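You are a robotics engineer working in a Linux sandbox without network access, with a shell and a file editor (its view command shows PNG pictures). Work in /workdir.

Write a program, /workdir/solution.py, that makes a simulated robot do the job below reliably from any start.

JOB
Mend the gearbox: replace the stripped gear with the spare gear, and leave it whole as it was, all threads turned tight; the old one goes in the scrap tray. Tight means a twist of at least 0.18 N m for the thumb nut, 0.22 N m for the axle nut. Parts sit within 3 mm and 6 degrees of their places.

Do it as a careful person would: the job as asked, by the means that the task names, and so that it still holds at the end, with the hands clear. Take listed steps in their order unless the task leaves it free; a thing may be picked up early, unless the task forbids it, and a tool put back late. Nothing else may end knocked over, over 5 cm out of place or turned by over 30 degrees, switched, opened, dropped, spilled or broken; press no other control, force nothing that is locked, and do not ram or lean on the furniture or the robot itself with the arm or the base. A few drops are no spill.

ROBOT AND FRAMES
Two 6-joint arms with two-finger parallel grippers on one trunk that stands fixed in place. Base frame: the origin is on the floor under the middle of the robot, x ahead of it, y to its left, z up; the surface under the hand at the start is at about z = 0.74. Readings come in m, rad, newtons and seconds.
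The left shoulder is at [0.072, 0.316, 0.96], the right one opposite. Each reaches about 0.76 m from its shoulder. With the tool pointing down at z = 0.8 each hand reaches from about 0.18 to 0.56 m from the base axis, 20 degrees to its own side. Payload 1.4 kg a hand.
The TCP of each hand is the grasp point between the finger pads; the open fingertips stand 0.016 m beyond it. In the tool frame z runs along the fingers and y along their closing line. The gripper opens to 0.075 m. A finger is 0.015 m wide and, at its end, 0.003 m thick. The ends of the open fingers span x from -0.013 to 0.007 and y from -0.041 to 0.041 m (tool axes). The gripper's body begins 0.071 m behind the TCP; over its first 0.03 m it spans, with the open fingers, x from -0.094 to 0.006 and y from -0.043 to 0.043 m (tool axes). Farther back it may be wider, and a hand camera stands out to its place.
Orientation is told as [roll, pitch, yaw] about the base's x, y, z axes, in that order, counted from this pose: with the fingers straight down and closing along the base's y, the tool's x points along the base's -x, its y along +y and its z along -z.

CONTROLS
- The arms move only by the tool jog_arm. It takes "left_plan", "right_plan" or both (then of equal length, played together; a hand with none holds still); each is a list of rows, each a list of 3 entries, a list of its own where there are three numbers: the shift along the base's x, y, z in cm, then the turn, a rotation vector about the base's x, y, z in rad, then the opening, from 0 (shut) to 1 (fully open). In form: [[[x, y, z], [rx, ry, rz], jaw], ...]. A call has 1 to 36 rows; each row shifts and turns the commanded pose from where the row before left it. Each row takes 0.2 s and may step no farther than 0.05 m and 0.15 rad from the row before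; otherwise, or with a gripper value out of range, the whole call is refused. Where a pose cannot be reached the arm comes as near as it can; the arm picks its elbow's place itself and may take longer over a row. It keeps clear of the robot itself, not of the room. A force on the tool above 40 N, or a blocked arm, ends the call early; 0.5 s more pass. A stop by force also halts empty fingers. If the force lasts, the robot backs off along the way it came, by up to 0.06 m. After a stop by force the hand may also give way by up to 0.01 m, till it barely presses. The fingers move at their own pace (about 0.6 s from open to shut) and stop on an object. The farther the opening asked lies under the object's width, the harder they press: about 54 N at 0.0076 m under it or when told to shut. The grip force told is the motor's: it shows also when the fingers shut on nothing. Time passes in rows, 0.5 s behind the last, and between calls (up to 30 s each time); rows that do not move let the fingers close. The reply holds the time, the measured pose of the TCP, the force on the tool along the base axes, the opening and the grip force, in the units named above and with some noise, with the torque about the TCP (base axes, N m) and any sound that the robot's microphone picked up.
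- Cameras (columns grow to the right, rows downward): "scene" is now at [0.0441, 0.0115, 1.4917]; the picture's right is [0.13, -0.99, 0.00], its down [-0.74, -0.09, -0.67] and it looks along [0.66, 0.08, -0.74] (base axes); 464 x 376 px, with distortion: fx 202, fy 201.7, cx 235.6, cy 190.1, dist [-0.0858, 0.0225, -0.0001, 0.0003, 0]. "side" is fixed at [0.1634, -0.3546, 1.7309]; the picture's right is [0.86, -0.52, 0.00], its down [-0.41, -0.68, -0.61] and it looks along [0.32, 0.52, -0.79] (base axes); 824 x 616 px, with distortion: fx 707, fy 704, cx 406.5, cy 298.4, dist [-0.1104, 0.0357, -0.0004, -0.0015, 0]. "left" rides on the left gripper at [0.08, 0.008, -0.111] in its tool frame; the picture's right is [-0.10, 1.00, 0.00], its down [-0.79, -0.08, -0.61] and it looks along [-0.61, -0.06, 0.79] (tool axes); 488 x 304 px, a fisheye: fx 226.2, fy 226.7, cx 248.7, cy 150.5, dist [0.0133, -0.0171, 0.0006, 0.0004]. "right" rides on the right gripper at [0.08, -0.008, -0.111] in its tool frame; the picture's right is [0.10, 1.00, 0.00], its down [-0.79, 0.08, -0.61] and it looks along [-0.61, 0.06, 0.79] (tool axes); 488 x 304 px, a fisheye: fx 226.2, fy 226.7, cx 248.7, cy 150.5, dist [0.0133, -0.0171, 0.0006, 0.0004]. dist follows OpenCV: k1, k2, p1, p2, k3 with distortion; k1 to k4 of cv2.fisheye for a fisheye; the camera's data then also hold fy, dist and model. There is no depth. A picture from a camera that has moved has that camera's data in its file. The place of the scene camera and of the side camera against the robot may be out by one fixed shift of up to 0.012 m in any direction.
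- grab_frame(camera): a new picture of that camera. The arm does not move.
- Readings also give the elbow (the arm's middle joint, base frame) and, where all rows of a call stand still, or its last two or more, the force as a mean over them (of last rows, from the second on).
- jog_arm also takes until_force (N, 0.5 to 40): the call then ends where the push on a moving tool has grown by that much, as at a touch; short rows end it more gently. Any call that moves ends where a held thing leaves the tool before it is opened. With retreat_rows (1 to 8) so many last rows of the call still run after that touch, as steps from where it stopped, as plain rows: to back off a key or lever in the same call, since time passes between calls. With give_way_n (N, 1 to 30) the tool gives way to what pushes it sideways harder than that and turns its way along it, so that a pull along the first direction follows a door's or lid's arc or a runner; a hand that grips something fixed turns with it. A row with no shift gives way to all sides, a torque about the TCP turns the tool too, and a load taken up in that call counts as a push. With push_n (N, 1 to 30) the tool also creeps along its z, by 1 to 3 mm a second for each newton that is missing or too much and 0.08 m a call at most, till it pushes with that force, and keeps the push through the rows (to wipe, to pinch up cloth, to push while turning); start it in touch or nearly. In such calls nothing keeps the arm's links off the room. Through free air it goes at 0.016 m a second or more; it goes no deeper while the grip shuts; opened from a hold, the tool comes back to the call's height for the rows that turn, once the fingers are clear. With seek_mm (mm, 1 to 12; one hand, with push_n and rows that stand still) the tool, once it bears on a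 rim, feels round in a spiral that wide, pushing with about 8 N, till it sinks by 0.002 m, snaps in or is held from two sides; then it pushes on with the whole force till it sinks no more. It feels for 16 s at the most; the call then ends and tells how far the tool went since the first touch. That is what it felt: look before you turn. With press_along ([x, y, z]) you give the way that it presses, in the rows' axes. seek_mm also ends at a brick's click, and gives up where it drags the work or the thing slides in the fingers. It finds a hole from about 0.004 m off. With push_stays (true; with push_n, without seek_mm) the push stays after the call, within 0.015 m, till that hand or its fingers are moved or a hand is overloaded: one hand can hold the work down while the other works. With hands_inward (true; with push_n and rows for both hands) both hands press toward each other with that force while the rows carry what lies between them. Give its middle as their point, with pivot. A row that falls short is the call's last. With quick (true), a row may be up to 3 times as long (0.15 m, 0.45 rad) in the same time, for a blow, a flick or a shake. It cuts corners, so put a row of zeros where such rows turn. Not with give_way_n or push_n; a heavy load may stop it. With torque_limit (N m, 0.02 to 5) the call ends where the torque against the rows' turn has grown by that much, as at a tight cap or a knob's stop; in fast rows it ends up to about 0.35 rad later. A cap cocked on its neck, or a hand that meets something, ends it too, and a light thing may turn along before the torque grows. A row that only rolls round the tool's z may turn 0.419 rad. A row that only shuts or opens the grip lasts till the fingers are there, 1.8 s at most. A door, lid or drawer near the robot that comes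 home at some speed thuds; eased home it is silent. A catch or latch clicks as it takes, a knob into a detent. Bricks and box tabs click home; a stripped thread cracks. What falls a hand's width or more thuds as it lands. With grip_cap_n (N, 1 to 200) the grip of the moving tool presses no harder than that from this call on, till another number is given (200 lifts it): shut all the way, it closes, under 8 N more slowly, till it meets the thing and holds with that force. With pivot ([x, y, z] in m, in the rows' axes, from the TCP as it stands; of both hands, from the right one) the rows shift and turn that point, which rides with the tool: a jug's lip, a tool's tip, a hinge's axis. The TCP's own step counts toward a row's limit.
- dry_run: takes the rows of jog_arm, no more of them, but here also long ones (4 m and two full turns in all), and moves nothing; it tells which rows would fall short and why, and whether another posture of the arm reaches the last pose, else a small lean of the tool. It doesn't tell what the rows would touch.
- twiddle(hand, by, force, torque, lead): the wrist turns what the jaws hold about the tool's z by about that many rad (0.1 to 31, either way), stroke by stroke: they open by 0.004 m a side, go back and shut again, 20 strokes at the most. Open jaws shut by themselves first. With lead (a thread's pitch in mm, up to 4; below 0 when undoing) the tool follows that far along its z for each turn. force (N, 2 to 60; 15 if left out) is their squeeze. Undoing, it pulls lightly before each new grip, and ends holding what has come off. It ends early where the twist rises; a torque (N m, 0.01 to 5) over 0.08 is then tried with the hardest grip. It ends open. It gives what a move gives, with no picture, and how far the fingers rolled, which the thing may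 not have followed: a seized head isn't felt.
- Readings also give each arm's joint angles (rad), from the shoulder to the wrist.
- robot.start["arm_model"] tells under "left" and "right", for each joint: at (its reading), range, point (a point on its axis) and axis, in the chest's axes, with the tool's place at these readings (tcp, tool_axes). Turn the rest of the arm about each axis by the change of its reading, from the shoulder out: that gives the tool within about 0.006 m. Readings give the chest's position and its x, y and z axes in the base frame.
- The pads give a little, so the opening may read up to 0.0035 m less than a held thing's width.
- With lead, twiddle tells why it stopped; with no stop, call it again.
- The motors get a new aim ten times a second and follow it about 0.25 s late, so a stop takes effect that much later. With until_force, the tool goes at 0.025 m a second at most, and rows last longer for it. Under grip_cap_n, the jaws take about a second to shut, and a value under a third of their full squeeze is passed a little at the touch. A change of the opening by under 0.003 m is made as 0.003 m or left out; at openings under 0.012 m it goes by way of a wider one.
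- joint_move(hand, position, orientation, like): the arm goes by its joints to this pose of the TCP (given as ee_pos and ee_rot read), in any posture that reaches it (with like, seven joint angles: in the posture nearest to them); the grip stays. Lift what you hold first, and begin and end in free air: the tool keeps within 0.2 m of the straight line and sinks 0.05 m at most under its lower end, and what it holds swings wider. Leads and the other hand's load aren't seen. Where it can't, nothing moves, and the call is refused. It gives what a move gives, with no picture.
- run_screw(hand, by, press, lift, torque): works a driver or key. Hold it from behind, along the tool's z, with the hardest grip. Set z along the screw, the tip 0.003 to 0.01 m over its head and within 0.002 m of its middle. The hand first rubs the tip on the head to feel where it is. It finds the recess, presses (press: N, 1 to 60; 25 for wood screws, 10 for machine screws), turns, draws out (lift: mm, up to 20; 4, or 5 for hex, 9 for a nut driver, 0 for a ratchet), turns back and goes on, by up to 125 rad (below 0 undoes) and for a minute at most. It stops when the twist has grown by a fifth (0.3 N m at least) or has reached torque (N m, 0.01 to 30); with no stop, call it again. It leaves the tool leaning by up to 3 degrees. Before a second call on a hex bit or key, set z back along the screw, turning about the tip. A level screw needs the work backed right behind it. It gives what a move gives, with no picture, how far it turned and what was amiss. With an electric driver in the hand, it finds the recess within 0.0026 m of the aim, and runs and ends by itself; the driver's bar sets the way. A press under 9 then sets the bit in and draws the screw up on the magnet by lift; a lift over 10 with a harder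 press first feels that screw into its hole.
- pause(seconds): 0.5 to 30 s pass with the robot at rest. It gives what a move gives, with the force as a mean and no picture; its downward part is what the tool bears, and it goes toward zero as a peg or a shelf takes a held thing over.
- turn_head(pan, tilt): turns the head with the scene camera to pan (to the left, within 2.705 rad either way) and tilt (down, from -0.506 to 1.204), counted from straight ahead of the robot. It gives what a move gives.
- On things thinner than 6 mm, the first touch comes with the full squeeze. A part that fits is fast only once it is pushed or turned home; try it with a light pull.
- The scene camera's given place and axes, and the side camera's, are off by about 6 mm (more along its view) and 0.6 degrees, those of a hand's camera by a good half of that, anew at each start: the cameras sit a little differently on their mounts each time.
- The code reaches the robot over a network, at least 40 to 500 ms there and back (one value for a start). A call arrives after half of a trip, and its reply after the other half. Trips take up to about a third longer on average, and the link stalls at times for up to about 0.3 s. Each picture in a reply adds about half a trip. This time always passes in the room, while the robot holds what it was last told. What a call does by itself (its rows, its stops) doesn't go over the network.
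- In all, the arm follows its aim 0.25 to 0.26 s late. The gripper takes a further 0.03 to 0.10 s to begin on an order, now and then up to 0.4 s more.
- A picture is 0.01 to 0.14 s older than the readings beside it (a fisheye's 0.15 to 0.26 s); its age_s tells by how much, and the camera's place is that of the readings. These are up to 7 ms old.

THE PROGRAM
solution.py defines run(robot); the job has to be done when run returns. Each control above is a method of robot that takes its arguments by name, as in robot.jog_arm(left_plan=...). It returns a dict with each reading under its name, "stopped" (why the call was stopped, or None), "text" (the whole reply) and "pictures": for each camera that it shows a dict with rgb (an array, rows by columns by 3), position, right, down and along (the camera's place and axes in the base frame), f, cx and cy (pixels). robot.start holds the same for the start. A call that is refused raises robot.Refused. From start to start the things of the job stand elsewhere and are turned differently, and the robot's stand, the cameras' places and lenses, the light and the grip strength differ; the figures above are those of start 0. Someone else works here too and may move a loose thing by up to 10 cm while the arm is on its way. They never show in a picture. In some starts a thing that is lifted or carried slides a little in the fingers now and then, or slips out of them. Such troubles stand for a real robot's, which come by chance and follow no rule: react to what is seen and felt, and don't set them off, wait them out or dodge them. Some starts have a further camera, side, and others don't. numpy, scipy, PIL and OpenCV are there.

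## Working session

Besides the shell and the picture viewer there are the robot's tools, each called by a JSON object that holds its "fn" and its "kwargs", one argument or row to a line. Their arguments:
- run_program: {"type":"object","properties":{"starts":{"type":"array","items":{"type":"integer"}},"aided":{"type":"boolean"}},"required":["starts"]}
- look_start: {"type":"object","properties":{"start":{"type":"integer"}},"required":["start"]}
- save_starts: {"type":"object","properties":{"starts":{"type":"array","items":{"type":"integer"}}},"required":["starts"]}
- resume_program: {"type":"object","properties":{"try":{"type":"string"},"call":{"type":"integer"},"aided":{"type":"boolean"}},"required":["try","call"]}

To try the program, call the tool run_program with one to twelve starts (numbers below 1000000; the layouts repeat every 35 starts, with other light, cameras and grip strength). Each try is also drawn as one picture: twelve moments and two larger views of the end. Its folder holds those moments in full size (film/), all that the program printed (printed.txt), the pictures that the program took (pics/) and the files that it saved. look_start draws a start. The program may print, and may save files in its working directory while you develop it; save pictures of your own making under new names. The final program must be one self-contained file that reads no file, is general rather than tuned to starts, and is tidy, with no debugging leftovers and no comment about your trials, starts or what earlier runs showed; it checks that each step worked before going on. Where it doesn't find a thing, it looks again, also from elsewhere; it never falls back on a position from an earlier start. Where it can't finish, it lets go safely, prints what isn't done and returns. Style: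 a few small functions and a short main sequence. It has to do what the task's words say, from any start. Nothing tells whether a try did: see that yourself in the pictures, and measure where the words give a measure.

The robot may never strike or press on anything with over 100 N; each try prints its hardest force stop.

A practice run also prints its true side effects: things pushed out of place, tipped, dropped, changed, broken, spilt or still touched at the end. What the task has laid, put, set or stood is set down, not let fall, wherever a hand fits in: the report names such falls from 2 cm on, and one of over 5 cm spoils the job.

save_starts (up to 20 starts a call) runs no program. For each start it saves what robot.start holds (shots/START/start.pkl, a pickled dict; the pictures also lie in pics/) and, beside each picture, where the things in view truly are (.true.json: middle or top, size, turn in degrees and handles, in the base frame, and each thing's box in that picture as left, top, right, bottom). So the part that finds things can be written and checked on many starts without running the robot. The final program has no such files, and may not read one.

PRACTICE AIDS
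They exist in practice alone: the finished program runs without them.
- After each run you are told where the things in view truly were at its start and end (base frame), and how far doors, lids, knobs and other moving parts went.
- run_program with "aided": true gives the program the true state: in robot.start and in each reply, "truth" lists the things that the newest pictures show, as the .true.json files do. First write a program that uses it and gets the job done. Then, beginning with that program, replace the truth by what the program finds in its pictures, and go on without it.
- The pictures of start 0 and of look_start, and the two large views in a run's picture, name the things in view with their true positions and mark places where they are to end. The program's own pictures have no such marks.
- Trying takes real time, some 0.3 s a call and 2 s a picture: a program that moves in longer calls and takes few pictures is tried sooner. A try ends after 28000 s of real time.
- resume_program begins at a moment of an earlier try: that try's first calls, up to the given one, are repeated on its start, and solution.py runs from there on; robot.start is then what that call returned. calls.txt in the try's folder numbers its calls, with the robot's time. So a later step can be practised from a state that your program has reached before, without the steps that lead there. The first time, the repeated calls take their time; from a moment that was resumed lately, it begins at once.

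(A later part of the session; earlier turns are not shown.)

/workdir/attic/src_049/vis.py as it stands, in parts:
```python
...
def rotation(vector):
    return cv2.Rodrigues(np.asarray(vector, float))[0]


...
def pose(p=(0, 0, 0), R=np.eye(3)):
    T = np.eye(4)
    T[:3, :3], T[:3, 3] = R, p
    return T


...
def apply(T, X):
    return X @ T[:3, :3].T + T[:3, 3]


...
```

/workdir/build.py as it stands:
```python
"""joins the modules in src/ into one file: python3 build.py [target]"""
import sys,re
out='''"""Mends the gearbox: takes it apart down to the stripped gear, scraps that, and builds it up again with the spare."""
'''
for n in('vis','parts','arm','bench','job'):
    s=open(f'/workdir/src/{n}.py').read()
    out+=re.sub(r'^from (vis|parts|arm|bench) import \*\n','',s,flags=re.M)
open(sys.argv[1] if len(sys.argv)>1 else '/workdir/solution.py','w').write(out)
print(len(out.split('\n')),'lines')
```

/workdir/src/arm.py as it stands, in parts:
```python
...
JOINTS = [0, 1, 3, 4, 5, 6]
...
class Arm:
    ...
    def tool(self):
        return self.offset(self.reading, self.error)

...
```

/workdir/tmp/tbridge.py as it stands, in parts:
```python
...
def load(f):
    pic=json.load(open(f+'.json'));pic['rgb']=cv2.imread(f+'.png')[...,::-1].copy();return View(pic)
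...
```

```bash
cd /workdir && sed -n 420,820p src/job.py
```

```text
    height = height_on_pin(bench, part)
    return height is not None and height < 0.0025


def approach(bench, part, yaw):
    """Bring the open left hand round a part that is on its pin."""
    arm = bench.left
    arm.opening, goal = part.opening, grasp_pose(part, part.T[:3, 3], yaw, part.lean)
    bench.travel(arm, raised(goal, 0.025))
    bench.look(arm)
    come_to(bench, arm, goal)


def lift_off(bench):
    """Draw the held part up till it is clear of what it sat on."""
    arm, part = bench.left, bench.held
    top = TABLE_Z + part.clear + 0.006
    goal = raised(arm.tool, max(0.002, top - apply(arm.tool, arm.point)[2]))
    for extra in (0, 0.008, 0.016):
        bench.move(arm, raised(goal, extra), speed=0.008)
        if apply(arm.tool, arm.point)[2] > top - 0.004:
            return
    raise Failed(f'the {part.name} does not come off')


def seat_for_held(bench, hand_yaw, turn):
    """The held part's pose on its seat: in mesh but for turn, and such that the hand comes nearest to this yaw."""
    part, seat = bench.held, bench.seat(bench.held)
    if part.mesh:
        driver, bearing = bench.parts[part.mesh[0]], bench.left.chain.bearing(seat[:3, 3])
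        turn += part.mesh[1] * wrapped(yaw_of(driver.T) - yaw_of(bench.seat(driver)), driver.period)
        hand_yaw = bearing + np.clip(wrapped(hand_yaw - bearing), -1.47, 1.47)
    rest = wrapped(hand_yaw - turn - yaw_of(seat @ inv(bench.in_hand)))
    return seat @ upright(yaw=turn + rest - (wrapped(rest, part.period) if part.period and not part.pitch else 0))


def pecks(bench, hand_yaw):
    """Lower the held part down its pin as far as it goes, and yield its height; then lift, look and aim anew.

    The arm tends to stray the same way each time it comes down, so it aims off until the pin guides the part."""
    arm, part, seat, bias = bench.left, bench.held, seat_for_held(bench, hand_yaw, 0), np.zeros(2)
    miss = lambda: (arm.tool @ bench.in_hand - seat)[:2, 3]
    height = lambda: (arm.tool @ bench.in_hand - seat)[2, 3]
    aim = lambda h: pose([*bias, h]) @ seat @ inv(bench.in_hand)
    level, taught = part.clear - part.seat[2, 3] + 0.004, bench.taught.get(part)
    bench.travel(arm, aim(level + 0.012))
    bench.check_hold(arm, taught)
    turns = cycle(TURNS)
    for x, y in SHIFTS:
        turn, bias = (part.key_span * next(turns), np.zeros(2)) if level < part.key_height + 0.008 else (0, bias)
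        seat = pose(rotation([0, 0, hand_yaw]) @ [0.0009 * x, 0.0009 * y, 0]) @ seat_for_held(bench, hand_yaw, turn)
        bench.move(arm, aim(level), speed=0.005)
        bench.check_hold(arm, taught)
        bench.trim(arm, aim(height()), 0.0006)
        if norm(miss()) > 0.012:
            raise Failed(f'the {part.name} does not come over its pin as it is held')
        target = height()
        while part.run + 0.001 < height() < target + 0.004:
            target = max(height() - 0.014, part.run - 0.004)
            bench.move(arm, aim(target), speed=0.004)
        bias = np.clip(bias - 0.5 * miss(), -0.0025, 0.0025)
        yield height()
        level = level if part.pitch else height() + 0.004
        bench.move(arm, aim(level + 0.004), speed=0.005)
    raise Failed(f'the {part.name} does not go on')


def slide_on(bench, part):
    """Put the held part down on its seat."""
    next(height for height in pecks(bench, bench.hand_yaw(part)) if height < 0.004)
    part.T = bench.left.tool @ bench.in_hand
    bench.let_go(bench.left)


# ---------------------------------------------------------------- nuts

TIGHT = 0.44  # N m as read, with the wrist's friction


def arc(T, centre, angle):
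    """The poses, row by row, in which a hand at T turns about an upright axis."""
    return [twist(np.r_[0, 0, 0, 0, 0, a], centre) @ T for a in np.linspace(0, angle, int(abs(angle) / 0.115) + 2)[1:]]


def stroke(bench, part, angle, press=0.0, **options):
    """Shut on a nut and turn it, with the command lower by press; whether the turn ran to its end."""
    arm = bench.left
    arm.opening = 0
    arm.queue([arm.aim] * 2)
    ran_free = arm.follow(arm.joints(arc(raised(arm.tool, -press), part.T[:3, 3], angle)), grip_cap_n=200, **options)
    bench.check_grip(arm)
    if arm.width < part.width - 0.008:
        raise Failed(f'the {part.name} is not on its stud')
    return ran_free


def comes_away(arm):
    """Pull lightly on the gripped nut; whether it is off its thread."""
    start = arm.tool
    for pull in (0.016, 0.024, 0.032):
        arm.go(raised(start, pull), speed=0.012)
        if arm.tool[2, 3] > start[2, 3] + 0.009:
            return True
        if arm.force[2] < -6:
            return False
    arm.go(start, speed=0.012)
    return False


def swing_back(bench, part, yaw, bias):
    """Open and go round the nut to this yaw, aiming off by bias; return how to aim off next time."""
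    arm, centre = bench.left, part.T[:3, 3]
    goal, bearing = grasp_pose(part, centre, yaw, part.lean), arm.chain.bearing(centre)
    angle = wrapped(yaw - bearing) - wrapped(yaw_of(arm.tool) - bearing)
    arm.resync()
    arm.opening = part.opening
    arm.queue([arm.aim] * 2)
    poses = arc(grasp_pose(part, centre, yaw - angle, part.lean), centre, angle)
    if not arm.follow(arm.joints([pose(bias * (i + 1) / len(poses)) @ T for i, T in enumerate(poses)])):
        raise Failed(f'the hand was stopped at the {part.name}: {arm.stopped}')
    bench.look(arm)
    miss = (goal - arm.tool)[:3, 3]
    bench.trim(arm, goal, 0.002, 0.003)
    return np.clip(bias + 0.7 * miss, -0.008, 0.008)


def unscrew(bench, part):
    """Undo a nut stroke by stroke, with a light pull after the last ones, and end holding it."""
    arm, bias, (first, last) = bench.left, np.zeros(3), part.span
    approach(bench, part, first)
    bench.loosen(part)
    top, step = bench.seat(part)[2, 3] + part.run, part.pitch * (last - first) / (2 * np.pi)
    for _ in range(int(1.6 * part.run / step)):
        in_hand = inv(arm.tool) @ part.T
        part.T = raised(part.T, min(step, top - part.T[2, 3]))
        if stroke(bench, part, last - first) and part.T[2, 3] > top - 0.001 and comes_away(arm):
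            part.T = arm.tool @ in_hand
            return bench.hold(arm, part)
        bias = swing_back(bench, part, first, bias)
    raise Failed(f'the {part.name} does not come off its thread')


def start_thread(bench, part):
    """Set the held nut on its stud and turn it till it stands a light pull; return how far it still has to go."""
    last, first = part.span
    angle = min(first - last, 2.4)
    for _ in pecks(bench, first):
        part.T = raised(bench.seat(part), part.run)
        stroke(bench, part, -angle, 0.002, torque_limit=0.5)
        if not comes_away(bench.left):
            bench.release()
            return part.run - part.pitch * angle / (2 * np.pi)


def tighten(arm, part, room):
    """Grip a nut and turn it on in small steps, through room at most; whether its twist grew to TIGHT."""
    arm.grip(0, grip_cap_n=200)
    start, torques = arm.reading, [0.0]
    for angle in np.arange(0.07, min(room, 0.9), 0.05):
        arm.play([twist(np.r_[0, 0, 0, 0, 0, -angle], part.T[:3, 3]) @ start] * 2)
        torques.append(arm.torque[2])
        if min(torques[-2:]) > TIGHT:
            return True
        if arm.stopped or angle > 0.2 and max(torques) < 0.2:
            break
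    return False


def screw_on(bench, part):
    """Start the held nut on its thread, run it down and turn it tight."""
    arm, (last, first) = bench.left, part.span
    to_go, limit, span = start_thread(bench, part), 0.25, first - last
    bias = swing_back(bench, part, first, np.zeros(3))
    while to_go > -part.run / 2:
        start = arm.tool
        ran_free = stroke(bench, part, -span, 0.002, torque_limit=limit if to_go < 0.002 else 0.5)
        turned = span / 2 - wrapped(yaw_of(arm.tool) - yaw_of(start) + span / 2)
        to_go -= part.pitch * max(turned, 0.3) / (2 * np.pi)
        part.T = raised(bench.seat(part), max(to_go, 0))
        bias = swing_back(bench, part, first, bias)
        if not ran_free:
            if tighten(arm, part, span):
                return bench.let_go(arm)
            limit = min(limit + 0.05, 0.45)
            swing_back(bench, part, first, np.zeros(3))
    raise Failed(f'the {part.name} does not get tight')


# ---------------------------------------------------------------- the steps of the job

ORDER = ['spare gear', 'output gear', 'bridge', 'far thumb nut', 'near thumb nut', 'wheel', 'spacer', 'axle nut']
TRAY_FLOOR = 0.004


def survey(bench):
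    """Wake both arms, find the gearbox, the spare gear and the tray, and plan the holds and the parking."""
    parts = bench.parts
    for arm in (bench.right, bench.left):
        wake(bench, arm)
    find_gearbox(bench)
    square_up(bench)
    parts['output gear'].T = upright(parts['output gear'].T[:3, 3], yaw_of(parts['wheel'].T))
    bench.travel(bench.left, hand_pose([0.26, bench.frame.T[1, 3] + 0.1, 0.97], 0))
    for name in ('tray', 'spare gear'):
        parts[name].T = next(upright_poses(bench, parts[name]), None)
    for name in ORDER + ['stripped gear']:
        plan_hold(bench, parts[name])
    for name in ('wheel', 'bridge', 'output gear'):
        reserve_spot(bench, parts[name])


def take_off(bench, part):
    """Take a part off the gearbox and end holding it."""
    if part.pitch:
        unscrew(bench, part)
    else:
        approach(bench, part, bench.hand_yaw(part))
        bench.taught[part] = bench.left.error
        take(bench, bench.left, part, part.width)
    lift_off(bench)


def get(bench, part):
    """Have a part in the left hand, from wherever it is."""
    if is_on_pin(bench, part):
        take_off(bench, part)
    else:
        fetch(bench, part, bench.left, part.lean)


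def put_aside(bench, part):
    """Park a part; one that is off the gearbox but can't be had is left for later."""
    try:
        get(bench, part)
        park(bench, bench.left, part.lean)
    except Lost as trouble:
        print(f'For now, {trouble}.')


def way_into_tray(bench, part, tray):
    """Arm, yaw and lean with which a part can be stood in the tray, and where: short of its middle if that is far."""
    heights = height_map(bench.standing(part, tray), EASY.gap)
    aims = [(ROOMY, 0), (ROOMY, 0.01), (EASY, 0.012), (BARELY, 0.015)]
    holds = [(arm, lean) for leans in ((0, 30, 42), (52,)) for arm in bench.arms for lean in np.radians(leans)]
    as_held = [(bench.holder, lean_of(inv(bench.in_hand)))] if bench.held else []
    for (margins, short), (arm, lean) in [*product(aims[:-1], as_held), *product(aims, holds)]:
        offset = rotation([0, 0, arm.chain.bearing(tray.T[:3, 3])]) @ [-short, 0, TRAY_FLOOR]
        yaw = grasp_yaw(bench, arm, lean, part, pose(offset) @ tray.T, heights, margins)
        if yaw is not None:
            return arm, yaw, lean, offset
    raise Failed('the scrap tray is out of reach')


def put_in_tray(bench, part):
    """Stand a part in the tray, with a new grip if need be; False if the tray is not where it was thought."""
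    tray = bench.parts['tray']
    for _ in range(5):
        guess, (arm, yaw, lean, offset) = tray.T, way_into_tray(bench, part, tray)
        if bench.holder is not arm or abs(lean_of(inv(bench.in_hand)) - lean) > 0.2:
            if bench.held:
                park(bench, arm, lean)
            fetch(bench, part, arm, lean)
            continue
        in_tray = lambda: upright(tray.T[:3, 3] + offset, yaw - yaw_of(inv(bench.in_hand)))
        bench.travel(arm, raised(in_tray(), 0.045) @ inv(bench.in_hand))
        bench.check_hold(arm)
        if not sight(bench, arm, tray, WIDE):
            return False
        if norm((tray.T - guess)[:2, 3]) < 0.012 and set_down(bench, in_tray()):
            return True
    return False


def is_in_tray(bench, part):
    """Whether the head's camera, with the hands out of its way, shows the part in the tray."""
    withdraw(bench)
    view, tray = bench.overview(), bench.parts['tray']
    if tray.T is None:
        return False
    seen = likely_poses(view, tray, tray.T[:3, 3], 0.06, bench.standing(part, tray))
    tray.T = seen[0][1] if seen and seen[0][0] > 0.35 else tray.T
    return any(norm(p[:2] - tray.T[:2, 3]) < 0.055 for p in stray_places(view, part, bench.standing(part)))


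def scrap(bench, part):
    """Get the stripped gear into the tray, from wherever it is."""
    tray = bench.parts['tray']
    if is_on_pin(bench, part):
        take_off(bench, part)
    elif is_in_tray(bench, part):
        return
    for tray.T in upright_poses(bench, tray):
        if put_in_tray(bench, part):
            break
    if not is_in_tray(bench, part):
        raise Failed(f'the {part.name} is not in the tray')


def note_turn(bench, part):
    overlook(bench)
    if not examine(bench.look(bench.left), part, [part.T], bench.standing(part), ON_SEAT):
        raise Failed(f'the teeth of the {part.name} do not show')


def put_on(bench, part):
    """Fetch a part, put it on its seat, a nut turned tight, and see that it sits there."""
    get(bench, part)
    (screw_on if part.pitch else slide_on)(bench, part)
    if not is_seated(bench, part):
        overlook(bench)
        if not is_seated(bench, part):
            raise Failed(f'the {part.name} is not on its seat')
    part.T = upright(bench.seat(part)[:3, 3], yaw_of(bench.seat(part) if part.is_long else part.T))
    bench.mounted.append(part)


def free_hands(bench):
    """Park what is held, to be looked at closely when it is next needed, and open a hand that is shut."""
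    for arm in bench.arms:
        arm.resync()
        if arm is bench.holder:
            part = bench.held
            if norm((apply(arm.tool, arm.point) - bench.seat(part)[:3, 3])[:2]) < 0.01:
                lift_off(bench)
            park(bench, arm, part.lean)
            part.upset = True
        if arm.opening == 0:
            arm.grip(np.clip(arm.width + 0.015, 0.04, OPEN))


def withdraw(bench):
    """Take both hands away from the work, empty."""
    free_hands(bench)
    for arm in sorted(bench.arms, key=lambda arm: -arm.tool[2, 3]):
        bench.rest(arm)


def give_up_hold(bench):
    """Lower the held part till it bears on something, and let it go there."""
    arm = bench.holder
    arm.go(raised(arm.tool, TABLE_Z - apply(arm.tool, arm.point)[2]), speed=0.005, until_force=10)
    bench.let_go(arm)


def insist(bench, step, *parts):
    """Do a step, beginning it anew a few times if something goes wrong; whether it got done."""
    for attempt in range(6):
        try:
            if attempt:
                free_hands(bench)
            step(bench, *parts)
            return True
        except (Failed, bench.robot.Refused) as trouble:
            print(f'Trouble: {trouble}.')
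    return False


# ---------------------------------------------------------------- the job

def take_apart(bench, parts):
    """Take these parts off, the last first, and gather any that got away; whether they are all off."""
    for part in reversed(parts):
        if part not in bench.parked and not insist(bench, put_aside, part):
            return False
        for stray in (bench.parts[name] for name in ORDER[1:]):
            if stray not in bench.mounted + bench.parked + [part]:
                insist(bench, put_aside, stray)
    return True


def build_up(bench, parts):
    return all(part in bench.mounted or insist(bench, put_on, part) for part in parts)


def mend(bench):
    """Replace the gear; whether the old one is in the tray."""
    parts, old = [bench.parts[name] for name in ORDER], bench.parts['stripped gear']
    if not (insist(bench, survey) and take_apart(bench, parts[1:])):
        return False
    scrapped = insist(bench, scrap, old)
    if old not in bench.mounted and insist(bench, note_turn, bench.parts['pinion']):
        if not build_up(bench, parts) and bench.parts['wheel'] in bench.mounted and take_apart(bench, parts[-3:]):
            build_up(bench, parts)
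    return scrapped or insist(bench, scrap, old)


def finish(bench, scrapped):
    """Leave the hands empty and clear, and tell what is not done."""
    if not insist(bench, withdraw) and bench.held and insist(bench, give_up_hold):
        insist(bench, withdraw)
    for name in ORDER:
        if bench.parts[name] not in bench.mounted:
            print(f'Not done: the {name} is not in its place.')
    if not scrapped:
        print('Not done: the stripped gear is not in the scrap tray.')


def run(robot):
    bench = Bench(robot)
    finish(bench, mend(bench))
```

```bash
cd /workdir && cat src/bench.py src/parts.py
```

```text
from arm import *


# ---------------------------------------------------------------- the bench: what stands where, and getting about

# how far a pose may be out, in shift and turn
ON_SEAT = np.array([0, 0, 0, 0, 0, 0.1])
ON_TABLE = np.array([0.005, 0.005, 0, 0, 0, 0.1])
PARKED = np.array([0.0007, 0.0007, 0, 0, 0, 0.02])
ON_PIN = np.array([0.0007, 0.0007, 0.003, 0.02, 0.02, 0.03])
IN_HAND = np.array([0.0015, 0.002, 0, 0.03, 0.03, 0.05])
TAUGHT = np.array([0.0015, 0.0015, 0.001, 0.006, 0.006, 0.006])
TRACKED, ADRIFT = np.repeat([0.003, 0.015], 3), np.repeat([0.01, 0.06], 3)
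NEAR, WIDE = (8, 3, 2), (22, 10, 4, 2)
PAD = np.array([0, 0, 0.008])
CELL, MAP_CORNER, MAP_SIZE = 0.002, np.array([0.0, -0.7]), np.array([500, 750])
EMPTY = 0.004


def grasp_pose(part, p, yaw, lean=0.0):
    return hand_pose(p + [0, 0, part.grip_z - PAD[2] + 0.007 * lean ** 2], yaw, lean) @ pose(-PAD)


def cells(X):
    return tuple(np.clip(np.round((X[:, :2] - MAP_CORNER) / CELL).astype(int), 0, MAP_SIZE - 1).T)


def height_map(parts, margin):
    """How high things reach within margin of each cell of the table."""
    heights = np.full(MAP_SIZE, TABLE_Z, np.float32)
    for part in parts:
        X = apply(part.T, part.points).astype(np.float32)
        np.maximum.at(heights, cells(X), X[:, 2])
    return cv2.dilate(heights, cv2.getStructuringElement(cv2.MORPH_ELLIPSE, (2 * round(margin / CELL) + 1,) * 2))


def lift_needed(heights, tool, opening):
    """How much higher a hand has to be to clear everything: its fingertips barely, its body well."""
    points = hand_points(opening)
    X = apply(tool, points)
    return max(0, (heights[cells(X)] + np.clip(0.004 - 0.15 * points[:, 2], 0, 0.014) - X[:, 2]).max())


class Bench:
    """What is known of the things on the table, and the arms' ways of looking and moving among them.

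    The hands steer by the mounted and the parked parts. reserved holds stand-ins for parts that are yet to be parked,
    taken those for spots that proved not to be free, and barred the poses that a hand could not get to."""

    def __init__(self, robot):
        self.robot, self.parts = robot, make_parts()
        self.left, self.right = self.arms = Arm(robot, 'left'), Arm(robot, 'right')
        self.frame, self.mounted, self.parked = self.parts['frame'], [], []
        self.held = self.holder = self.in_hand = None
        self.taught, self.reserved, self.taken, self.barred = {}, {}, [], []

    def standing(self, *without):
        return [part for part in self.parts.values() if part.T is not None and part not in (self.held, *without)]

    def loosen(self, part):
        """Steer by this part no longer."""
        self.mounted, self.parked = ([p for p in parts if p is not part] for parts in (self.mounted, self.parked))

    def seat(self, part):
        return self.frame.T @ part.seat

    def hand_yaw(self, part):
        """The left hand's yaw for gripping the part on its seat."""
        bearing = self.left.chain.bearing(self.seat(part)[:3, 3])
        return bearing + np.clip(wrapped(yaw_of(self.frame.T) + part.hand_yaw - bearing), -1.85, 1.75)

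    def has_room(self, arm, tool, opening, heights, margins):
        """Whether a hand can get to this pose: clear of things, the robot, the leaning leaflet and the left wall."""
        x, y, z = apply(tool, hand_points(opening)).T
        axle, gap = self.frame.T[:3, 3], margins.gap
        far = np.maximum(axle[0] + 0.106 + 0.5 * (z - TABLE_Z), tool[0, 3] + 0.062)
        inside = (x - gap > np.where(z < 0.815, 0.175, 0.105)) & (x + gap < far)
        return (np.all(inside & (y + gap < axle[1] + 0.28)) and lift_needed(heights, tool, opening) < 0.004
                and all(norm((T - tool)[:2, 3]) > 0.025 or norm(difference(T, tool)[3:]) > 0.35 for T in self.barred)
                and arm.shortfall(tool, margins) < 0.01 and arm.shortfall(raised(tool, 0.04), BARELY) < 0.03
                and not (x.min() < 0.22 and arm.meets_robot(pose([-0.009 - gap, 0, -0.015]) @ tool)))

    def fit(self, view, arm, part=None, slack=TRACKED, reach=NEAR):
        """Correct the arm's pose, and that of one loose part, from a picture of that arm's."""
        fitted = self.mounted + self.parked + [part] * bool(part)
        for p in fitted:
            p.slack = ON_TABLE if p is part else PARKED * (p in self.parked)
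        if self.held:
            self.held.T = arm.tool @ self.in_hand
        view.T = arm.tool @ arm.mount
        align(view, fitted, self.standing(*fitted), arm.tool[:3, 3], slack, reach, self.held)
        arm.correct(view.T @ inv(arm.mount))

    def gearbox_found(self):
        shown = sum(part.shown for part in self.mounted)
        return sum(part.found * part.shown for part in self.mounted) / shown if shown > 60 else None

    def belief(self, arm):
        return arm.error, {part: part.T for part in self.standing()}

    def believe(self, arm, belief):
        arm.error, poses = belief
        for part, T in poses.items():
            part.T = T

    def look(self, arm, taught=None):
        """Take a picture and fit what is known to it, ever more widely if the gearbox is not where it was thought.

        taught is the arm's error at an earlier visit to this place, where it had a better view."""
        arm.error, usual = (arm.error, TRACKED) if taught is None else (taught, TAUGHT)
        view, before = arm.view(), self.belief(arm)
        best, to_beat = before, SEEN
        for attempt, (slack, reach) in enumerate(((usual, NEAR), (ADRIFT, WIDE), (ADRIFT, NEAR))):
            if attempt == 2:
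                arm.correct(swivelled(view, self.standing()) @ inv(arm.mount))
            self.fit(view, arm, None, slack, reach)
            found = self.gearbox_found() or float(attempt == 0)
            if found > to_beat:
                best, to_beat = self.belief(arm), found + 0.08
            self.believe(arm, best if to_beat > 0.6 or attempt == 2 else before)
            view.T = arm.tool @ arm.mount
            if to_beat > 0.6:
                break
        return view

    def overview(self):
        return View(self.robot.grab_frame(camera='scene')['pictures']['scene'])

    def check_hold(self, arm, taught=None):
        """See how the held part sits in the fingers, in which it may have turned or slid; return the picture."""
        part, view = self.held, self.look(arm, taught)
        others = [p.stand_in(inv(arm.tool) @ p.T) for p in self.standing()]
        guesses = [raised(self.in_hand, 0.0025 * k) for k in (0, 1, 2, 3, 4, 5, 6, -1, -2)]
        view.T = arm.mount
        examine(view, part, guesses, others, IN_HAND)
        self.in_hand = part.T if part.found > 0.3 else self.in_hand
        view.T, part.T, arm.point = arm.tool @ arm.mount, arm.tool @ self.in_hand, self.in_hand[:3, 3]
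        return view

    def check_grip(self, arm):
        if arm is self.holder and arm.width < EMPTY:
            part, T = self.release(), arm.tool @ self.in_hand
            below = height_map(self.standing(part), 0.004)[cells(T[None, :3, 3])][0]
            part.T, part.upset = upright([*T[:2, 3], below], yaw_of(T)), True
            raise Failed(f'the {part.name} left the fingers')

    def move(self, arm, *poses, **options):
        """Go through poses in free air; fail if something is in the way or the held part is gone."""
        stopped = None if arm.go(*poses, **options) else arm.stopped
        if stopped:
            arm.resync()
        self.check_grip(arm)
        if stopped:
            self.barred.append(poses[-1])
            raise Failed(f'the {arm.side} arm was stopped: {stopped}')

    def travel(self, arm, goal):
        """Go to a pose, with the other arm at rest."""
        self.rest(self.right if arm is self.left else self.left)
        self.carry(arm, goal)

    def carry(self, arm, goal):
        """Go to a pose over all that is in the way, or may have been put there, and no higher than that needs."""
        way, points = arm.way(goal), hand_points(max(arm.width, arm.opening))
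        if arm is self.holder:
            points = np.vstack([points, apply(self.in_hand, self.held.hull)])
        unknown = 0 if len(way) < 5 else 0.025 if arm is self.holder else 0.065
        heights = np.maximum(height_map(self.standing(), 0.012), TABLE_Z + unknown)
        start, end = way[[0, -1], 2]
        X = [apply(hand_pose(w[:3], *w[3:]), points) for w in way]
        need = np.maximum(way[:, 2] + 0.02 + [(heights[cells(x)] - x[:, 2]).max() for x in X], min(start, end))
        need[0], need[-1] = max(need[0], start), max(need[-1], end)
        need = ndimage.maximum_filter1d(need, 7)
        way[:, 2] = np.minimum(np.maximum.accumulate(need), np.maximum.accumulate(need[::-1])[::-1])
        across = [hand_pose(w[:3], *w[3:]) for w in way]
        if way[0, 2] > start + 0.004:
            self.move(arm, across[0], speed=0.015)
        self.move(arm, *across)
        if way[-1, 2] > end + 0.004:
            self.move(arm, goal, speed=0.012)
        arm.resync()
        self.check_grip(arm)

    def rest(self, arm):
        goal = hand_pose([0.3, 0.316 * arm.sign, 0.95], 0)
        if norm((goal - arm.tool)[:3, 3]) > 0.03:
            self.carry(arm, goal)

    def trim(self, arm, goal, tolerance, in_height=0.002):
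        """Nudge the working point level with the table till it is over where goal has it."""
        for _ in range(2):
            off = apply(goal, arm.point) - apply(arm.tool, arm.point)
            if abs(off[2]) > in_height or norm(off[:2]) > 0.004:
                self.move(arm, goal, speed=0.006)
            elif norm(off[:2]) > tolerance:
                arm.nudge(off)

    def hold(self, arm, part):
        """Note that the shut fingers have the part, which they have centred."""
        self.loosen(part)
        self.held, self.holder, self.in_hand = part, arm, inv(arm.tool) @ part.T
        self.in_hand[1, 3] -= apply(self.in_hand, np.array([0, 0, part.waists[0][0]]))[1]
        arm.point, arm.load = self.in_hand[:3, 3], part.weight

    def release(self):
        """Note that the hand bears its part no longer, and return that part."""
        part, arm = self.held, self.holder
        self.held, self.holder, arm.point, arm.load = None, None, np.zeros(3), 0.0
        return part

    def let_go(self, arm):
        """Open the fingers with no strain left in the arm, and draw them up."""
        arm.resync()
        arm.grip(min(arm.width + 0.018, OPEN))
        if self.held:
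            self.release()
        self.move(arm, raised(arm.tool, 0.028), speed=0.01)
from vis import *


# ---------------------------------------------------------------- the things of the job (sizes in mm)

class Part:
    """A rigid thing. T is its pose, slack how far that may be out, period the turn after which it looks the same.

    seat is its place in the gearbox (y, z, yaw in degrees); grip is how it is held there: the height of the TCP
    over its foot, its width between the fingers, the opening to come with and the hand's yaw in degrees.
    clear is the height of the pin it goes over; mesh names the part that sets its turn, with the ratio;
    key is the height over its seat at which its turn begins to matter, and the span of turns, in degrees, to try;
    thread is a nut's pitch, its length of thread and the span of yaws, in degrees, that leave the hand room.
    waists are where else it can be held: height, width, and the angle of the closing line to its faces."""

    def __init__(self, name, solids, period=0, seat=(0, 0, 0), grip=(0, 0, 0, 0), clear=0, mesh=None,
                 key=(0, 0), thread=(0, 0, 0, 0), weight=0.4, reversible=False, waists=()):
        self.name, self.solids, self.period, self.weight = name, solids, np.radians(period), weight
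        self.seat = upright([0, seat[0] / 1e3, seat[1] / 1e3], np.radians(seat[2]))
        self.grip_z, self.width, self.opening = np.array(grip[:3]) / 1e3
        self.hand_yaw, self.clear = np.radians(grip[3]), clear / 1e3
        self.key_height, self.key_span = key[0] / 1e3, np.radians(key[1])
        self.mesh, self.pitch, self.run, self.sweep = mesh, thread[0] / 1e3, thread[1] / 1e3, thread[2:]
        self.radius = max(solid.radius + norm(solid.T[:3, 3]) for solid in solids)
        self.height, self.is_long = max(solid.z[1] for solid in solids), period >= 180
        self.points = np.vstack([solid.points for solid in solids])
        self.middle, self.reversible = self.points.mean(0), reversible
        self.hull = self.points[::len(self.points) // 500 + 1]
        self.waists = [(min(self.grip_z - 0.008, self.height - 0.005), self.width, 0), *waists,
                       (self.height / 2, self.height, np.pi / 2)]
        self.T, self.slack, self.shown, self.found, self.upset = None, np.zeros(6), 0.0, 0.0, False
        self.lean, self.span = 0.0, None

    def stand_in(self, T):
        """A copy of the part, at another pose."""
        twin = copy(self)
        twin.T = T
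        return twin


PIN_Y, PINION_Y, STUDS_Y, BRIDGE_Y = -42.9, -83.2, (47.7, -113.0), -32.6


def frame_solids():
    """What never comes off, with the origin on the table under the axle."""
    solids = [Solid(METAL, (36.9, 93.9), 22, 28.9, 't', y=-32.5),
              Solid(BRASS, 10.8, 28.9, 48), Solid(METAL, 5.85, 48, 132.7), Solid(METAL, 3.75, 132.7, 152.4, 'ts'),
              Solid(BRASS, 9, 28.9, 31, 'tb', y=PIN_Y), Solid(METAL, 3.65, 31, 71.1, y=PIN_Y)]
    for foot, leg, screw in ((-131.8, -121, -136.7), (66.3, 56, 71.4)):
        solids += [Solid(BLACK, (34.7, 15), 0, 1.6, 't', y=foot), Solid(BLACK, (34.7, 5), 0, 22, '', y=leg)]
        solids += [Solid(METAL, 3.7, 2, 3, 't', x, screw) for x in (-21.8, 21.8)]
    for y in STUDS_Y:
        solids += [Solid(BRASS, hexagon(6.26), 28.9, 64, y=y, yaw=0.54), Solid(METAL, 2.9, 64, 84, 'ts', y=y)]
    return solids


def gear(name, material):
    return Part(name, [Solid(material, toothed(20, 22.3, 27.3), 0, 11.5, 'tu', bore=4.2),
                       Solid(material, toothed(10, 9.55, 14.6), 11.5, 28.7, 'th', bore=4.2)],
                36, (PIN_Y, 32, -90), (32, 27, 48, -54), 71, ('pinion', -12 / 20), (12, 18),
                waists=[(0.007, 0.053, 0)])


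def thumb_nut(name, y, sweep):
    return Part(name, [Solid(BRASS, 13.2, 4.7, 15, 'tbsh', bore=3.1), Solid(BRASS, 7, 0, 4.7, 'bu', bore=3.1),
                       Solid(ANY, 3.1, 0.3, 14.7, '')],
                0, (y, 74, 0), (20, 25, 41, 0), 84, thread=(1, 6.2, *sweep))


def make_parts():
    holes = [Solid(ANY, r, 10, 10.05, 't', y=y - BRIDGE_Y)
             for r, y in ((13.7, 0), (4.9, PIN_Y), (3.3, STUDS_Y[0]), (3.3, STUDS_Y[1]))]
    spokes = [Solid(YELLOW, (2.8, 44.8), 4, 20.4, 't', yaw=k * np.pi / 3) for k in range(3)]
    rounded = (np.abs(polar(1) / [65, 55]) ** 11).sum(1) ** (-1 / 11)
    parts = [
        Part('frame', frame_solids()),
        Part('pinion', [Solid(BRASS, toothed(12, 12, 16.7), 0, 11.9, 't'), Solid(METAL, 3.6, 11.9, 12.4, 't')],
             30, (PINION_Y, 32, 15)),
        gear('stripped gear', BROWN),
        gear('spare gear', WHITE),
        Part('output gear', [Solid(METAL, toothed(24, 27, 31.8), 0, 10.6, 'tbs', yaw=np.pi / 24),
                             Solid(BLACK, 12.74, 10.6, 48),
                             Solid(BLACK, hexagon(9.36), 48, 77.1, 'tch', yaw=np.pi / 2, bore=6.5)],
             60, (0, 48, 0), (44, 24.5, 45, 90), 152.4, ('spare gear', -10 / 24), (13, 15), weight=1.3),
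        Part('bridge', [Solid(RED, (20.9, 94.2), 0.7, 10)] + holes,
             360, (BRIDGE_Y, 64, 0), (17, 41, 62, -90), 152.4, key=(20, 3), weight=1.6, reversible=True),
        thumb_nut('near thumb nut', STUDS_Y[1], (-100, 100)),
        thumb_nut('far thumb nut', STUDS_Y[0], (40, 115)),
        Part('wheel', [Solid(YELLOW, 48.9, 0, 24.4, 'th', bore=44.8), Solid(BLACK, 59.85, 6, 20.5, bore=48.9),
                       Solid(YELLOW, 18.8, 0, 36.5, 'ts'), Solid(ANY, hexagon(9.92), 36.5, 36.55, 't', yaw=np.pi / 2)]
             + spokes, 60, (0, 96, 0), (41, 37, 56, -90), 152.4, ('output gear', 1), (29, 60), weight=2.0),
        Part('spacer', [Solid(METAL, 14.95, 0, 9, 'tbshu', bore=4.76)],
             0, (0, 133.3, 0), (18, 29, 50, 90), 152.4, reversible=True),
        Part('axle nut', [Solid(BLUE, 18 + 1.7 * np.cos(5 * ANGLES), 5.7, 18.7, 'tb'), Solid(BLUE, 14, 0, 5.7, 'b'),
                          Solid(ANY, 5.8, -0.05, 18.75, 'tb')],
             72, (0, 142, -18), (19, 36, 58, 0), 152.4, thread=(1.25, 7.7, -115, 115)),
        Part('tray', [Solid(RED, rounded, 0, 28)], 180)]
    return {part.name: part for part in parts}
```

```bash
cd /workdir && python3 build.py && python3 tmp/lint.py; ls runs | tail -20; ls runs/*049*213* runs/049/*213* 2>/dev/null | head -30; cat tmp/sect.sh
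```

```text
1918 lines
1918 lines
long 662 122 """Fit a hand's camera to its open fingers, beginning shift 
047_start197
047_start198
047_start199
047_start200
047_start201
047_start202
047_start203
048_start197
049_start204
049_start205
049_start206
049_start207
049_start208
049_start209
049_start210
049_start211
049_start212
049_start213
049_start214
049_start215
runs/049_start213:
calls.txt
film
film.png
log.pkl
pics
printed.txt
solution.py
state_1048.pkl
state_1140.pkl
state_115.pkl
state_1165.pkl
state_1187.pkl
state_1323.pkl
state_147.pkl
state_181.pkl
state_249.pkl
state_29.pkl
state_401.pkl
state_446.pkl
state_700.pkl
state_771.pkl
state_800.pkl
state_831.pkl
state_858.pkl
trace.txt
#!/bin/bash
# sect.sh run 'step part' [grep pattern] [width]
awk "/>> $2/,/checkpoint $2/" runs/$1*/trace.txt | grep -E "${3:-.}" | sed -e 's/array(//g; s/np.float64//g; s/  */ /g; s/\[ /[/g; s/stops so far: [0-9]*//' | cut -c1-${4:-190}
```

```bash
cd /workdir && cat runs/049_start213/printed.txt | cut -c1-260 | head -60; grep -n -i "stopp\|block\|body" runs/049_start213/trace.txt | grep -v "stops so far" | cut -c1-250 | head -20
```

```text
Trouble (mine): DROP spacer at [ -5.1 -13.7 173.6] w 0
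Trouble: the spacer left the fingers.
Trouble (mine): DROP wheel at [  2.1  -1.3 148.8] w 0
Trouble: the wheel left the fingers.
Trouble (mine): DROP bridge at [-138.6  122.6   39.8] w 0
Trouble: the bridge left the fingers.
Trouble (mine): DROP output gear at [-84.4 -28.4  97.7] w 0
Trouble: the output gear left the fingers.
Trouble: the left arm was stopped: out of reach.
Trouble: the left arm was stopped: out of reach.
Trouble: the left arm was stopped: stopped in row 16 (left hand): the arm was blocked (forearm on something ou
Trouble (mine): DROP stripped gear at [   7.5 -314.6   23.2] w 0
Trouble: the stripped gear left the fingers.
Trouble (mine): DROP far thumb nut at [85.5 57.9 55.8] w 0
Trouble: the far thumb nut left the fingers.
Trouble (mine): DROP axle nut at [-80.5 -99.2  74.3] w 0
Trouble: the axle nut left the fingers.
421:Trouble: the left arm was stopped: out of reach.
446:556 t1373  move l  tcp [-232.3  -64.   117.3] yaw -3 miss [-3.9 19.  -1.3] F [-1.3 -0.7  0.5] w 75.1 left hand out of reach, approached as far as the arm can: row 9 (row 9: the arm would meet the robot's body; short by 0.001 m and 0.087 rad)
447:Trouble: the left arm was stopped: out of reach.
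484:Trouble: the left arm was stopped: stopped in row 16 (left hand): the arm was blocked (forearm on something outside); the commanded pose is now the measured one.
```

```bash
cd /workdir && cat tmp/harness_stress.py | head -150
```

```text
"""practice only: lets carried parts fall at random moments, to exercise the recovery"""
import sys;sys.path.insert(0,'/workdir')
from dev import *
import job,arm as A
RATE=0.006
def run(robot):
    b=job.Bench(Logged(robot));rng=np.random.default_rng();play0=A.Arm.play;last=[None]
    def play(arm,aims=(),**options):
        callers=set();f=sys._getframe()
        while f: callers.add(f.f_code.co_name);f=f.f_back
        if arm is b.holder and callers&{'carry','lift_off','fetch'} and 'move' in callers and 'free_hands' not in callers:
            arm.queue(aims);aims=();rate=RATE*(.5 if b.held.weight>1 else 1)*(.3 if b.held is last[0] else 1)
            k=rng.geometric(rate)
            if k<len(arm.rows)-1:
                wide=float(min(arm.width+.008,.075)/.075);last[0]=b.held
                arm.rows=arm.rows[:k]+[r[:2]+[wide] for r in arm.rows[k:k+2]]+[[[0,0,0],[0,0,0],wide]]*2+[[[0,0,0],[0,0,0],0.]]*5
                play0(arm);arm.stopped='let fall'
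                print('Trouble (mine): DROP',b.held.name,'at',((arm.tool@b.in_hand)[:3,3]-b.frame.T[:3,3])*1e3,'w %.0f'%(arm.width*1e3))
                return False
        return play0(arm,aims,**options)
    A.Arm.play=play
    harness(b,job,lambda:job.finish(b,job.mend(b)))
```

```bash
cd /workdir && sed -n 405,500p runs/049_start213/trace.txt | sed -e 's/array(//g; s/np.float64//g; s/  */ /g; s/\[ /[/g; s/stops so far: [0-9]*//' | grep -v "look\|check" | cut -c1-230 | head -70
```

```text
473 t1248 move l tcp [-20.5 -1.4 218.4] yaw 0 miss [-0.5 -1.4 -1.6] F [-4.2 -1.4 -1.9] w 75.1 
475 t1249 fit l err [-1.2 -16.5 0.8 71.4 -8. -54.1] box 0.7 
477 t1255 move l tcp [29.8 -80.5 218.9] yaw 86 miss [-0.2 -0.5 -1.1] F [-3.2 -0.2 -2.1] w 75.1 
479 t1256 fit l err [-2.2 -15.4 1.9 69.1 -3.6 -56.1] box 0.67 
481 t1263 move l tcp [-119.9 -150.1 223.6] yaw -29 miss [0.1 -0.1 3.6] F [2.5 0.3 0.9] w 75.1 
483 t1264 fit l err [2. -12.4 0.8 76.3 -8.4 -48.7] box 0.69 
485 t1268 move l tcp [-178.9 -101.6 222.4] yaw -0 miss [1.1 -1.6 2.4] F [2.1 -0.6 0.4] w 75.1 
487 t1269 fit l err [0.6 -10.5 1.1 71.6 -8.6 -53.6] box 0.62 
489 t1274 move l tcp [-151.3 48.9 216.5] yaw 46 miss [-1.3 -1.1 -3.5] F [-2.2 -1.2 -2. ] w 75.1 
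491 t1274 fit l err [-0.2 -13.8 0.8 71.4 1.1 -57.2] box 0.69 
493 t1283 move l tcp [29.8 79.1 219.2] yaw -86 miss [-0.2 -0.9 -0.8] F [-3.5 -0.9 -2. ] w 75.1 
495 t1284 fit l err [-2.4 -14.9 1.2 63. -11.6 -56.4] box 0.7 
497 t1288 move l tcp [-167.2 80.6 226.2] yaw -85 miss [2.8 0.6 6.2] F [2.3 1.6 1.1] w 75.1 
499 t1289 fit l err [-3.7 -13.9 0.5 60.4 -10.2 -66.3] box 0.7 
>> inspect output gear
510 t1304 move l tcp [-219.7 -46.5 121.7] yaw 23 miss [14.2 31.9 3.4] F [-0.4 0.8 -0.4] w 75.1 
Trouble: the left arm was stopped: out of reach.
>> free_hands
>> put_aside output gear
513 t1310 move l tcp [-41.1 -40.6 198. ] yaw -0 miss [-1.1 -0.6 -2. ] F [-3.4 -0.2 -2.2] w 75.1 
515 t1311 fit l err [-0.6 -14.2 1.1 72.5 -8.2 -50.3] box 0.66 
<< height_on_pin None cpu 1.4
>> fetch output gear
>> stray_poses output gear
517 t1315 move l tcp [-18.1 -0. 216.4] yaw 0 miss [1.9 -0. -3.6] F [-1.2 -0.2 -0.3] w 75.1 
519 t1316 fit l err [-1.4 -16.5 1.1 72.2 -9.9 -52.4] box 0.71 
521 t1322 move l tcp [29.6 -80.5 218.6] yaw 86 miss [-0.4 -0.5 -1.4] F [-4.6 0.5 -1.8] w 75.1 
523 t1323 fit l err [-2.5 -15.5 2. 69.5 -4.7 -56.4] box 0.67 
525 t1331 move l tcp [-119.7 -150.9 223.1] yaw -29 miss [0.3 -0.9 3.1] F [2.3 0.4 0.7] w 75.1 
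527 t1332 fit l err [1.6 -12.5 0.6 76.2 -10.1 -47.7] box 0.69 
529 t1335 move l tcp [-178.4 -100.8 223.8] yaw 0 miss [1.6 -0.8 3.8] F [2.1 -0.3 1. ] w 75.1 
531 t1336 fit l err [0.8 -10.5 1.2 71.6 -8.6 -53.7] box 0.62 
533 t1341 move l tcp [-151.4 49. 218.1] yaw 46 miss [-1.4 -1. -1.9] F [-2.7 -2.2 -0.7] w 75.1 
535 t1342 fit l err [-0. -13.7 0.9 71.8 0.9 -56.9] box 0.69 
537 t1350 move l tcp [29.4 80.1 218.9] yaw -86 miss [-0.6 0.1 -1.1] F [-3.2 -1.5 -2. ] w 75.1 
539 t1351 fit l err [-2.5 -14.9 1.3 62.6 -12.6 -55.8] box 0.71 
541 t1355 move l tcp [-169.3 80.1 223.7] yaw -85 miss [0.7 0.1 3.7] F [2.3 0.5 0.9] w 75.1 
543 t1356 fit l err [-4.2 -13.1 -0.2 58. -11.4 -66.5] box 0.7 
>> inspect output gear
553 t1369 move l tcp [-237.5 -64.5 121.4] yaw -30 miss [2.9 -0.3 2.9] F [0.9 1.3 1. ] w 75.1 
555 t1370 fit l err [0.8 -10.5 1.1 70.6 -10.8 -50.8] box 0.71 
556 t1373 move l tcp [-232.3 -64. 117.3] yaw -3 miss [-3.9 19. -1.3] F [-1.3 -0.7 0.5] w 75.1 left hand out of reach, approached as far as the arm can: row 9 (row 9: the arm would meet the robot's body; short by 0.001 m and 0.087 
Trouble: the left arm was stopped: out of reach.
>> free_hands
>> put_aside output gear
558 t1378 move l tcp [-32.9 -33.1 199.6] yaw 2 miss [7.1 6.9 -0.4] F [-4. -0.2 -1.6] w 75.1 
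560 t1379 fit l err [-0.5 -13.9 1. 71.1 -6.4 -50. ] box 0.68 
<< height_on_pin None cpu 1.6
>> fetch output gear
>> stray_poses output gear
562 t1384 move l tcp [-21.6 -0.8 217. ] yaw 0 miss [-1.6 -0.8 -3. ] F [-3.9 -1.6 -1.7] w 75.1 
564 t1385 fit l err [-1.5 -16. 0.9 72.3 -9.1 -51.6] box 0.7 
566 t1391 move l tcp [28.8 -78.8 219.8] yaw 86 miss [-1.2 1.2 -0.2] F [-5. 0.6 -1.4] w 75.1 
568 t1392 fit l err [-2.9 -15.5 1.7 70.3 -4.3 -56.8] box 0.66 
570 t1399 move l tcp [-122.2 -149.3 221.8] yaw -29 miss [-2.2 0.7 1.8] F [3. 0.5 0.4] w 75.1 
572 t1400 fit l err [1.8 -13. 0.3 76.9 -9.5 -48.3] box 0.69 
574 t1404 move l tcp [-180. -100.9 223.6] yaw -0 miss [0. -0.9 3.6] F [3.7 -0.5 0.2] w 75.1 
576 t1405 fit l err [1.2 -10.2 1.1 71.1 -7.5 -54.1] box 0.61 
578 t1409 move l tcp [-150.3 50.6 216.9] yaw 46 miss [-0.3 0.6 -3.1] F [-1.1 -2.3 -1.4] w 75.1 
580 t1410 fit l err [0.2 -14.1 0.9 72.2 1.4 -57.9] box 0.7 
582 t1418 move l tcp [29.9 80. 219.4] yaw -86 miss [-0.1 -0. -0.6] F [-5.3 -0.8 -1.4] w 75.1 
584 t1419 fit l err [-2.3 -14.5 1.1 61.5 -12. -54.4] box 0.7 
586 t1424 move l tcp [-169.3 80.2 224. ] yaw -85 miss [0.7 0.2 4. ] F [1.9 0.8 0.9] w 75.1 
588 t1424 fit l err [-3.9 -13.2 0.1 58.3 -10.4 -66.8] box 0.69 
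>> inspect output gear
598 t1437 move l tcp [-237.2 -63.3 121.5] yaw -30 miss [2.6 0.3 3.2] F [1.8 1.6 0.4] w 75.1 
600 t1438 fit l err [1.3 -10.4 1.1 70.3 -10.8 -50.2] box 0.72 
601 t1442 move l tcp [-229.3 -57.2 122.2] yaw -76 miss [2.8 0.6 3.9] F [1.5 1.6 0.1] w 75.1 
603 t1443 fit l err [1.7 -10.8 1.9 68.8 -10.7 -60.1] box 0.69 
<< inspect True cpu 9.2 [224.8 327.1 776.2] up [88. 33. -34.] yaw 9 [([258., 341., 761.]), 21.0, 109)]
```

```bash
cd /workdir && sed -n 474,500p runs/049_start213/trace.txt | sed -e 's/array(//g; s/np.float64//g; s/  */ /g; s/\[ /[/g; s/stops so far: [0-9]*//' | cut -c1-330; grep -n "^6[01][0-9]" runs/049_start213/calls.txt | cut -c1-200 | head -20; grep -n "class Logged" -A25 dev.py | head -50
```

```text
<< inspect True cpu 9.2 [224.8 327.1 776.2] up [88. 33. -34.] yaw 9 [([258., 341., 761.]), 21.0, 109)]
<< makeshift left [260.7 340.6 770.6] yaw 21 lean -34 w 24 False 
604 t1458 move l tcp [-195.1 -59. 101. ] yaw 21 miss [2.4 -0.5 -2.3] F [-2.7 -0.3 0. ] w 43.0 
605 t1460 move l tcp [-198.7 -58.9 93.1] yaw 21 miss [-1.3 -0.4 0.6] F [0.9 -0.8 1.4] w 43.0 
607 t1461 fit l err [3.5 -17.9 -2.8 51.1 -4.3 -98. ] box None 
607 t1461 fit l err [2. -15.9 0.4 35.3 -13.1 -94.1] box None output gear 185/0.68 ([225.2, 326.3]), 10) [([258., 341., 761.]), 21.0, 109)]
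607 t1461 fit l err [1.9 -16. 0.5 35.6 -13.2 -94. ] box None output gear 185/0.68 ([225.2, 326.3]), 10) [([258., 341., 761.]), 21.0, 109)]
<< sight True 
<< hover_over left [261.1 339.8 770.6] yaw 21 lean -34 w 24 False 
609 t1466 move l tcp [-196.8 -63.7 91. ] yaw 20 miss [0.2 -4.5 60.4] F [0.1 -0.1 -0.7] w 43.0 the left forearm leant on something, up to 6 N | hardest press of base, trunk or arm so far: 41 N | 
Trouble: the left arm was stopped: stopped in row 16 (left hand): the arm was blocked (forearm on something outside); the commanded pose is now the measured one.
>> free_hands
>> put_aside output gear
>> fetch output gear
>> stray_poses output gear
>> inspect output gear
614 t1471 move l tcp [-193.6 -62. 104.9] yaw 20 miss [3. 2. 1.5] F [0.3 0.8 -1.4] w 75.1 hardest press of base, trunk or arm so far: 41 N | 
615 t1475 move l tcp [-223.8 -59.5 127.7] yaw -30 miss [4.6 1.1 3. ] F [2.9 -1.6 1.1] w 75.1 hardest press of base, trunk or arm so far: 41 N | 
617 t1476 fit l err [0.1 -14.6 5.4 73.2 -0.1 -56.8] box 0.23 
617 t1476 fit l err [1.3 -10.8 1.7 69.9 -7.9 -55.4] box 0.68 
618 t1480 move l tcp [-217.9 -55.5 128.4] yaw -76 miss [2.7 -0.8 3.7] F [0.2 0.7 -1. ] w 75.1 hardest press of base, trunk or arm so far: 41 N | 
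620 t1481 fit l err [2.3 -11.3 2.5 70.9 -7.9 -58.2] box 0.69 
<< inspect True cpu 9.6 [224.8 326.8 776.8] up [88. 34. -34.] yaw 10 [([258., 341., 761.]), 21.0, 109)]
<< makeshift left [257.3 339.2 772.5] yaw 21 lean -7 w 24 False 
622 t1496 move l tcp [-201.9 -59.9 99.5] yaw 21 miss [-1.1 -0.1 -2.4] F [-1.8 -1.9 -0.8] w 43.0 hardest press of base, trunk or arm so far: 41 N | 
623 t1498 move l tcp [-202. -59.4 91.6] yaw 21 miss [-1.2 0.5 -1.5] F [0.5 -0.4 1.1] w 43.0 hardest press of base, trunk or arm so far: 41 N | 
625 t1499 fit l err [1.3 -13. 1.1 61.1 -11.7 -73.1] box None 
600:600 1438.2 s grab_frame
601:601 1441.9 s jog_arm
602:602 1442.9 s joint_move
603:603 1443.1 s grab_frame
604:604 1458.0 s jog_arm
605:605 1459.8 s jog_arm
606:606 1460.8 s joint_move
607:607 1461.0 s grab_frame
608:608 1465.5 s jog_arm
609:609 1466.5 s joint_move
610:610 1467.4 s joint_move
611:611 1468.4 s joint_move
612:612 1468.7 s dry_run
613:613 1468.9 s dry_run
614:614 1470.7 s jog_arm
615:615 1474.8 s jog_arm
616:616 1475.8 s joint_move
617:617 1476.1 s grab_frame
618:618 1480.2 s jog_arm
619:619 1481.2 s joint_move
7:class Logged:
8-    def __init__(s,robot,n=0): s.r=robot;s.start=robot.start;s.Refused=robot.Refused;s.log=[];s.n=n;s.views=[];s.truth=None;s.last=None
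9-    def __getattr__(s,name):
10-        if name.startswith('__'): raise AttributeError(name)
11-        def f(**k):
12-            r=getattr(s.r,name)(**k);s.n+=1;s.log.append(pickle.dumps((s.n,name,k,{a:b for a,b in r.items() if a!='pictures'})))
13-            if r.get('pictures'): s.pic=list(r['pictures'].values())[0]
14-            if 'time_s' in r and 'left_ee_pos' in r: s.last=r
15-            if r.get('truth'): s.truth=r['truth']
16-            return r
17-        return f
18-def extra(r):
19-    return ' | '.join(l for l in r['text'].split('\n') if not l.startswith(('left_','right_','chest','head','time_s','left joints allow','right joints allow')))
20-def attach(b,robot): b.robot=b.left.robot=b.right.robot=robot
21-def save(b,tag=''):
22-    r=b.robot;attach(b,None);pickle.dump((b,r.n),open(f'state_{r.n}.pkl','wb'));attach(b,r);print('checkpoint',tag,r.n)
23-def load(robot,path):
24-    b,n=pickle.load(open('/workdir/runs/'+path,'rb'));attach(b,Logged(robot,n))
25-    import parts
26-    for k,p in parts.make_parts().items():
27-        o=b.parts[k].__dict__
28-        o.update({a:v for a,v in p.__dict__.items() if a not in('T','slack','shown','found','lean','span','upset')})
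29-    if 'left_ee_pos' in robot.start: b.left.read(robot.start);b.right.read(robot.start)
30-    return b
31-def packed(pic):
32-    import cv2
```

```bash
cd /workdir && cat > tmp/tq.py <<'E'
import sys,pickle;sys.path.insert(0,'/workdir/src')
import numpy as np
from job import *
np.set_printoptions(precision=3,suppress=True)
log=pickle.load(open('runs/049_start213/log.pkl','rb'))
b,n=pickle.load(open('runs/049_start213/state_446.pkl','rb'))
c=b.left.chain
print(c.points,c.axes,c.zero,c.tool[:3,3],c.limits)
for e in log:
    e=pickle.loads(e) if isinstance(e,bytes) else e
    if e[0] in (605,608,609):
        r=e[3];q=np.array(r['left_joint angles'])[JOINTS];print(e[0],e[1],q,r['left_elbow'],r['left_ee_pos'],r['text'][:600])
        T=np.eye(4)
        for on_axis, axis, angle in zip(c.points,c.axes,q-c.zero):
            print('   ',apply(T,on_axis),T[:3,:3]@axis)
            R = rotation(axis * angle);T = T @ pose(on_axis - R @ on_axis, R)
print(b.frame.T[:3,3])
E
python3 tmp/tq.py 2>&1 | cut -c1-400
```

```text
[[0.06  0.3   0.919]
 [0.071 0.317 0.96 ]
 [0.088 0.345 1.222]
 [0.212 0.54  1.121]
 [0.232 0.572 1.045]
 [0.209 0.538 1.011]] [[ 0.     0.    -1.   ]
 [-0.845  0.534  0.   ]
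 [-0.845  0.534  0.   ]
 [-0.845  0.534  0.   ]
 [ 0.534  0.845 -0.031]
 [ 0.028  0.019  0.999]] [-1.008  0.126  2.098  0.949  1.585 -0.996] [0.162 0.535 0.882] [[-2.583  3.019]
 [-1.536  2.059]
 [ 0.035  3.054]
 [-1.536  1.536]
 [ 0.035  3.107]
 [-2.059  2.059]]
[0.458 0.399 0.74 ]
```

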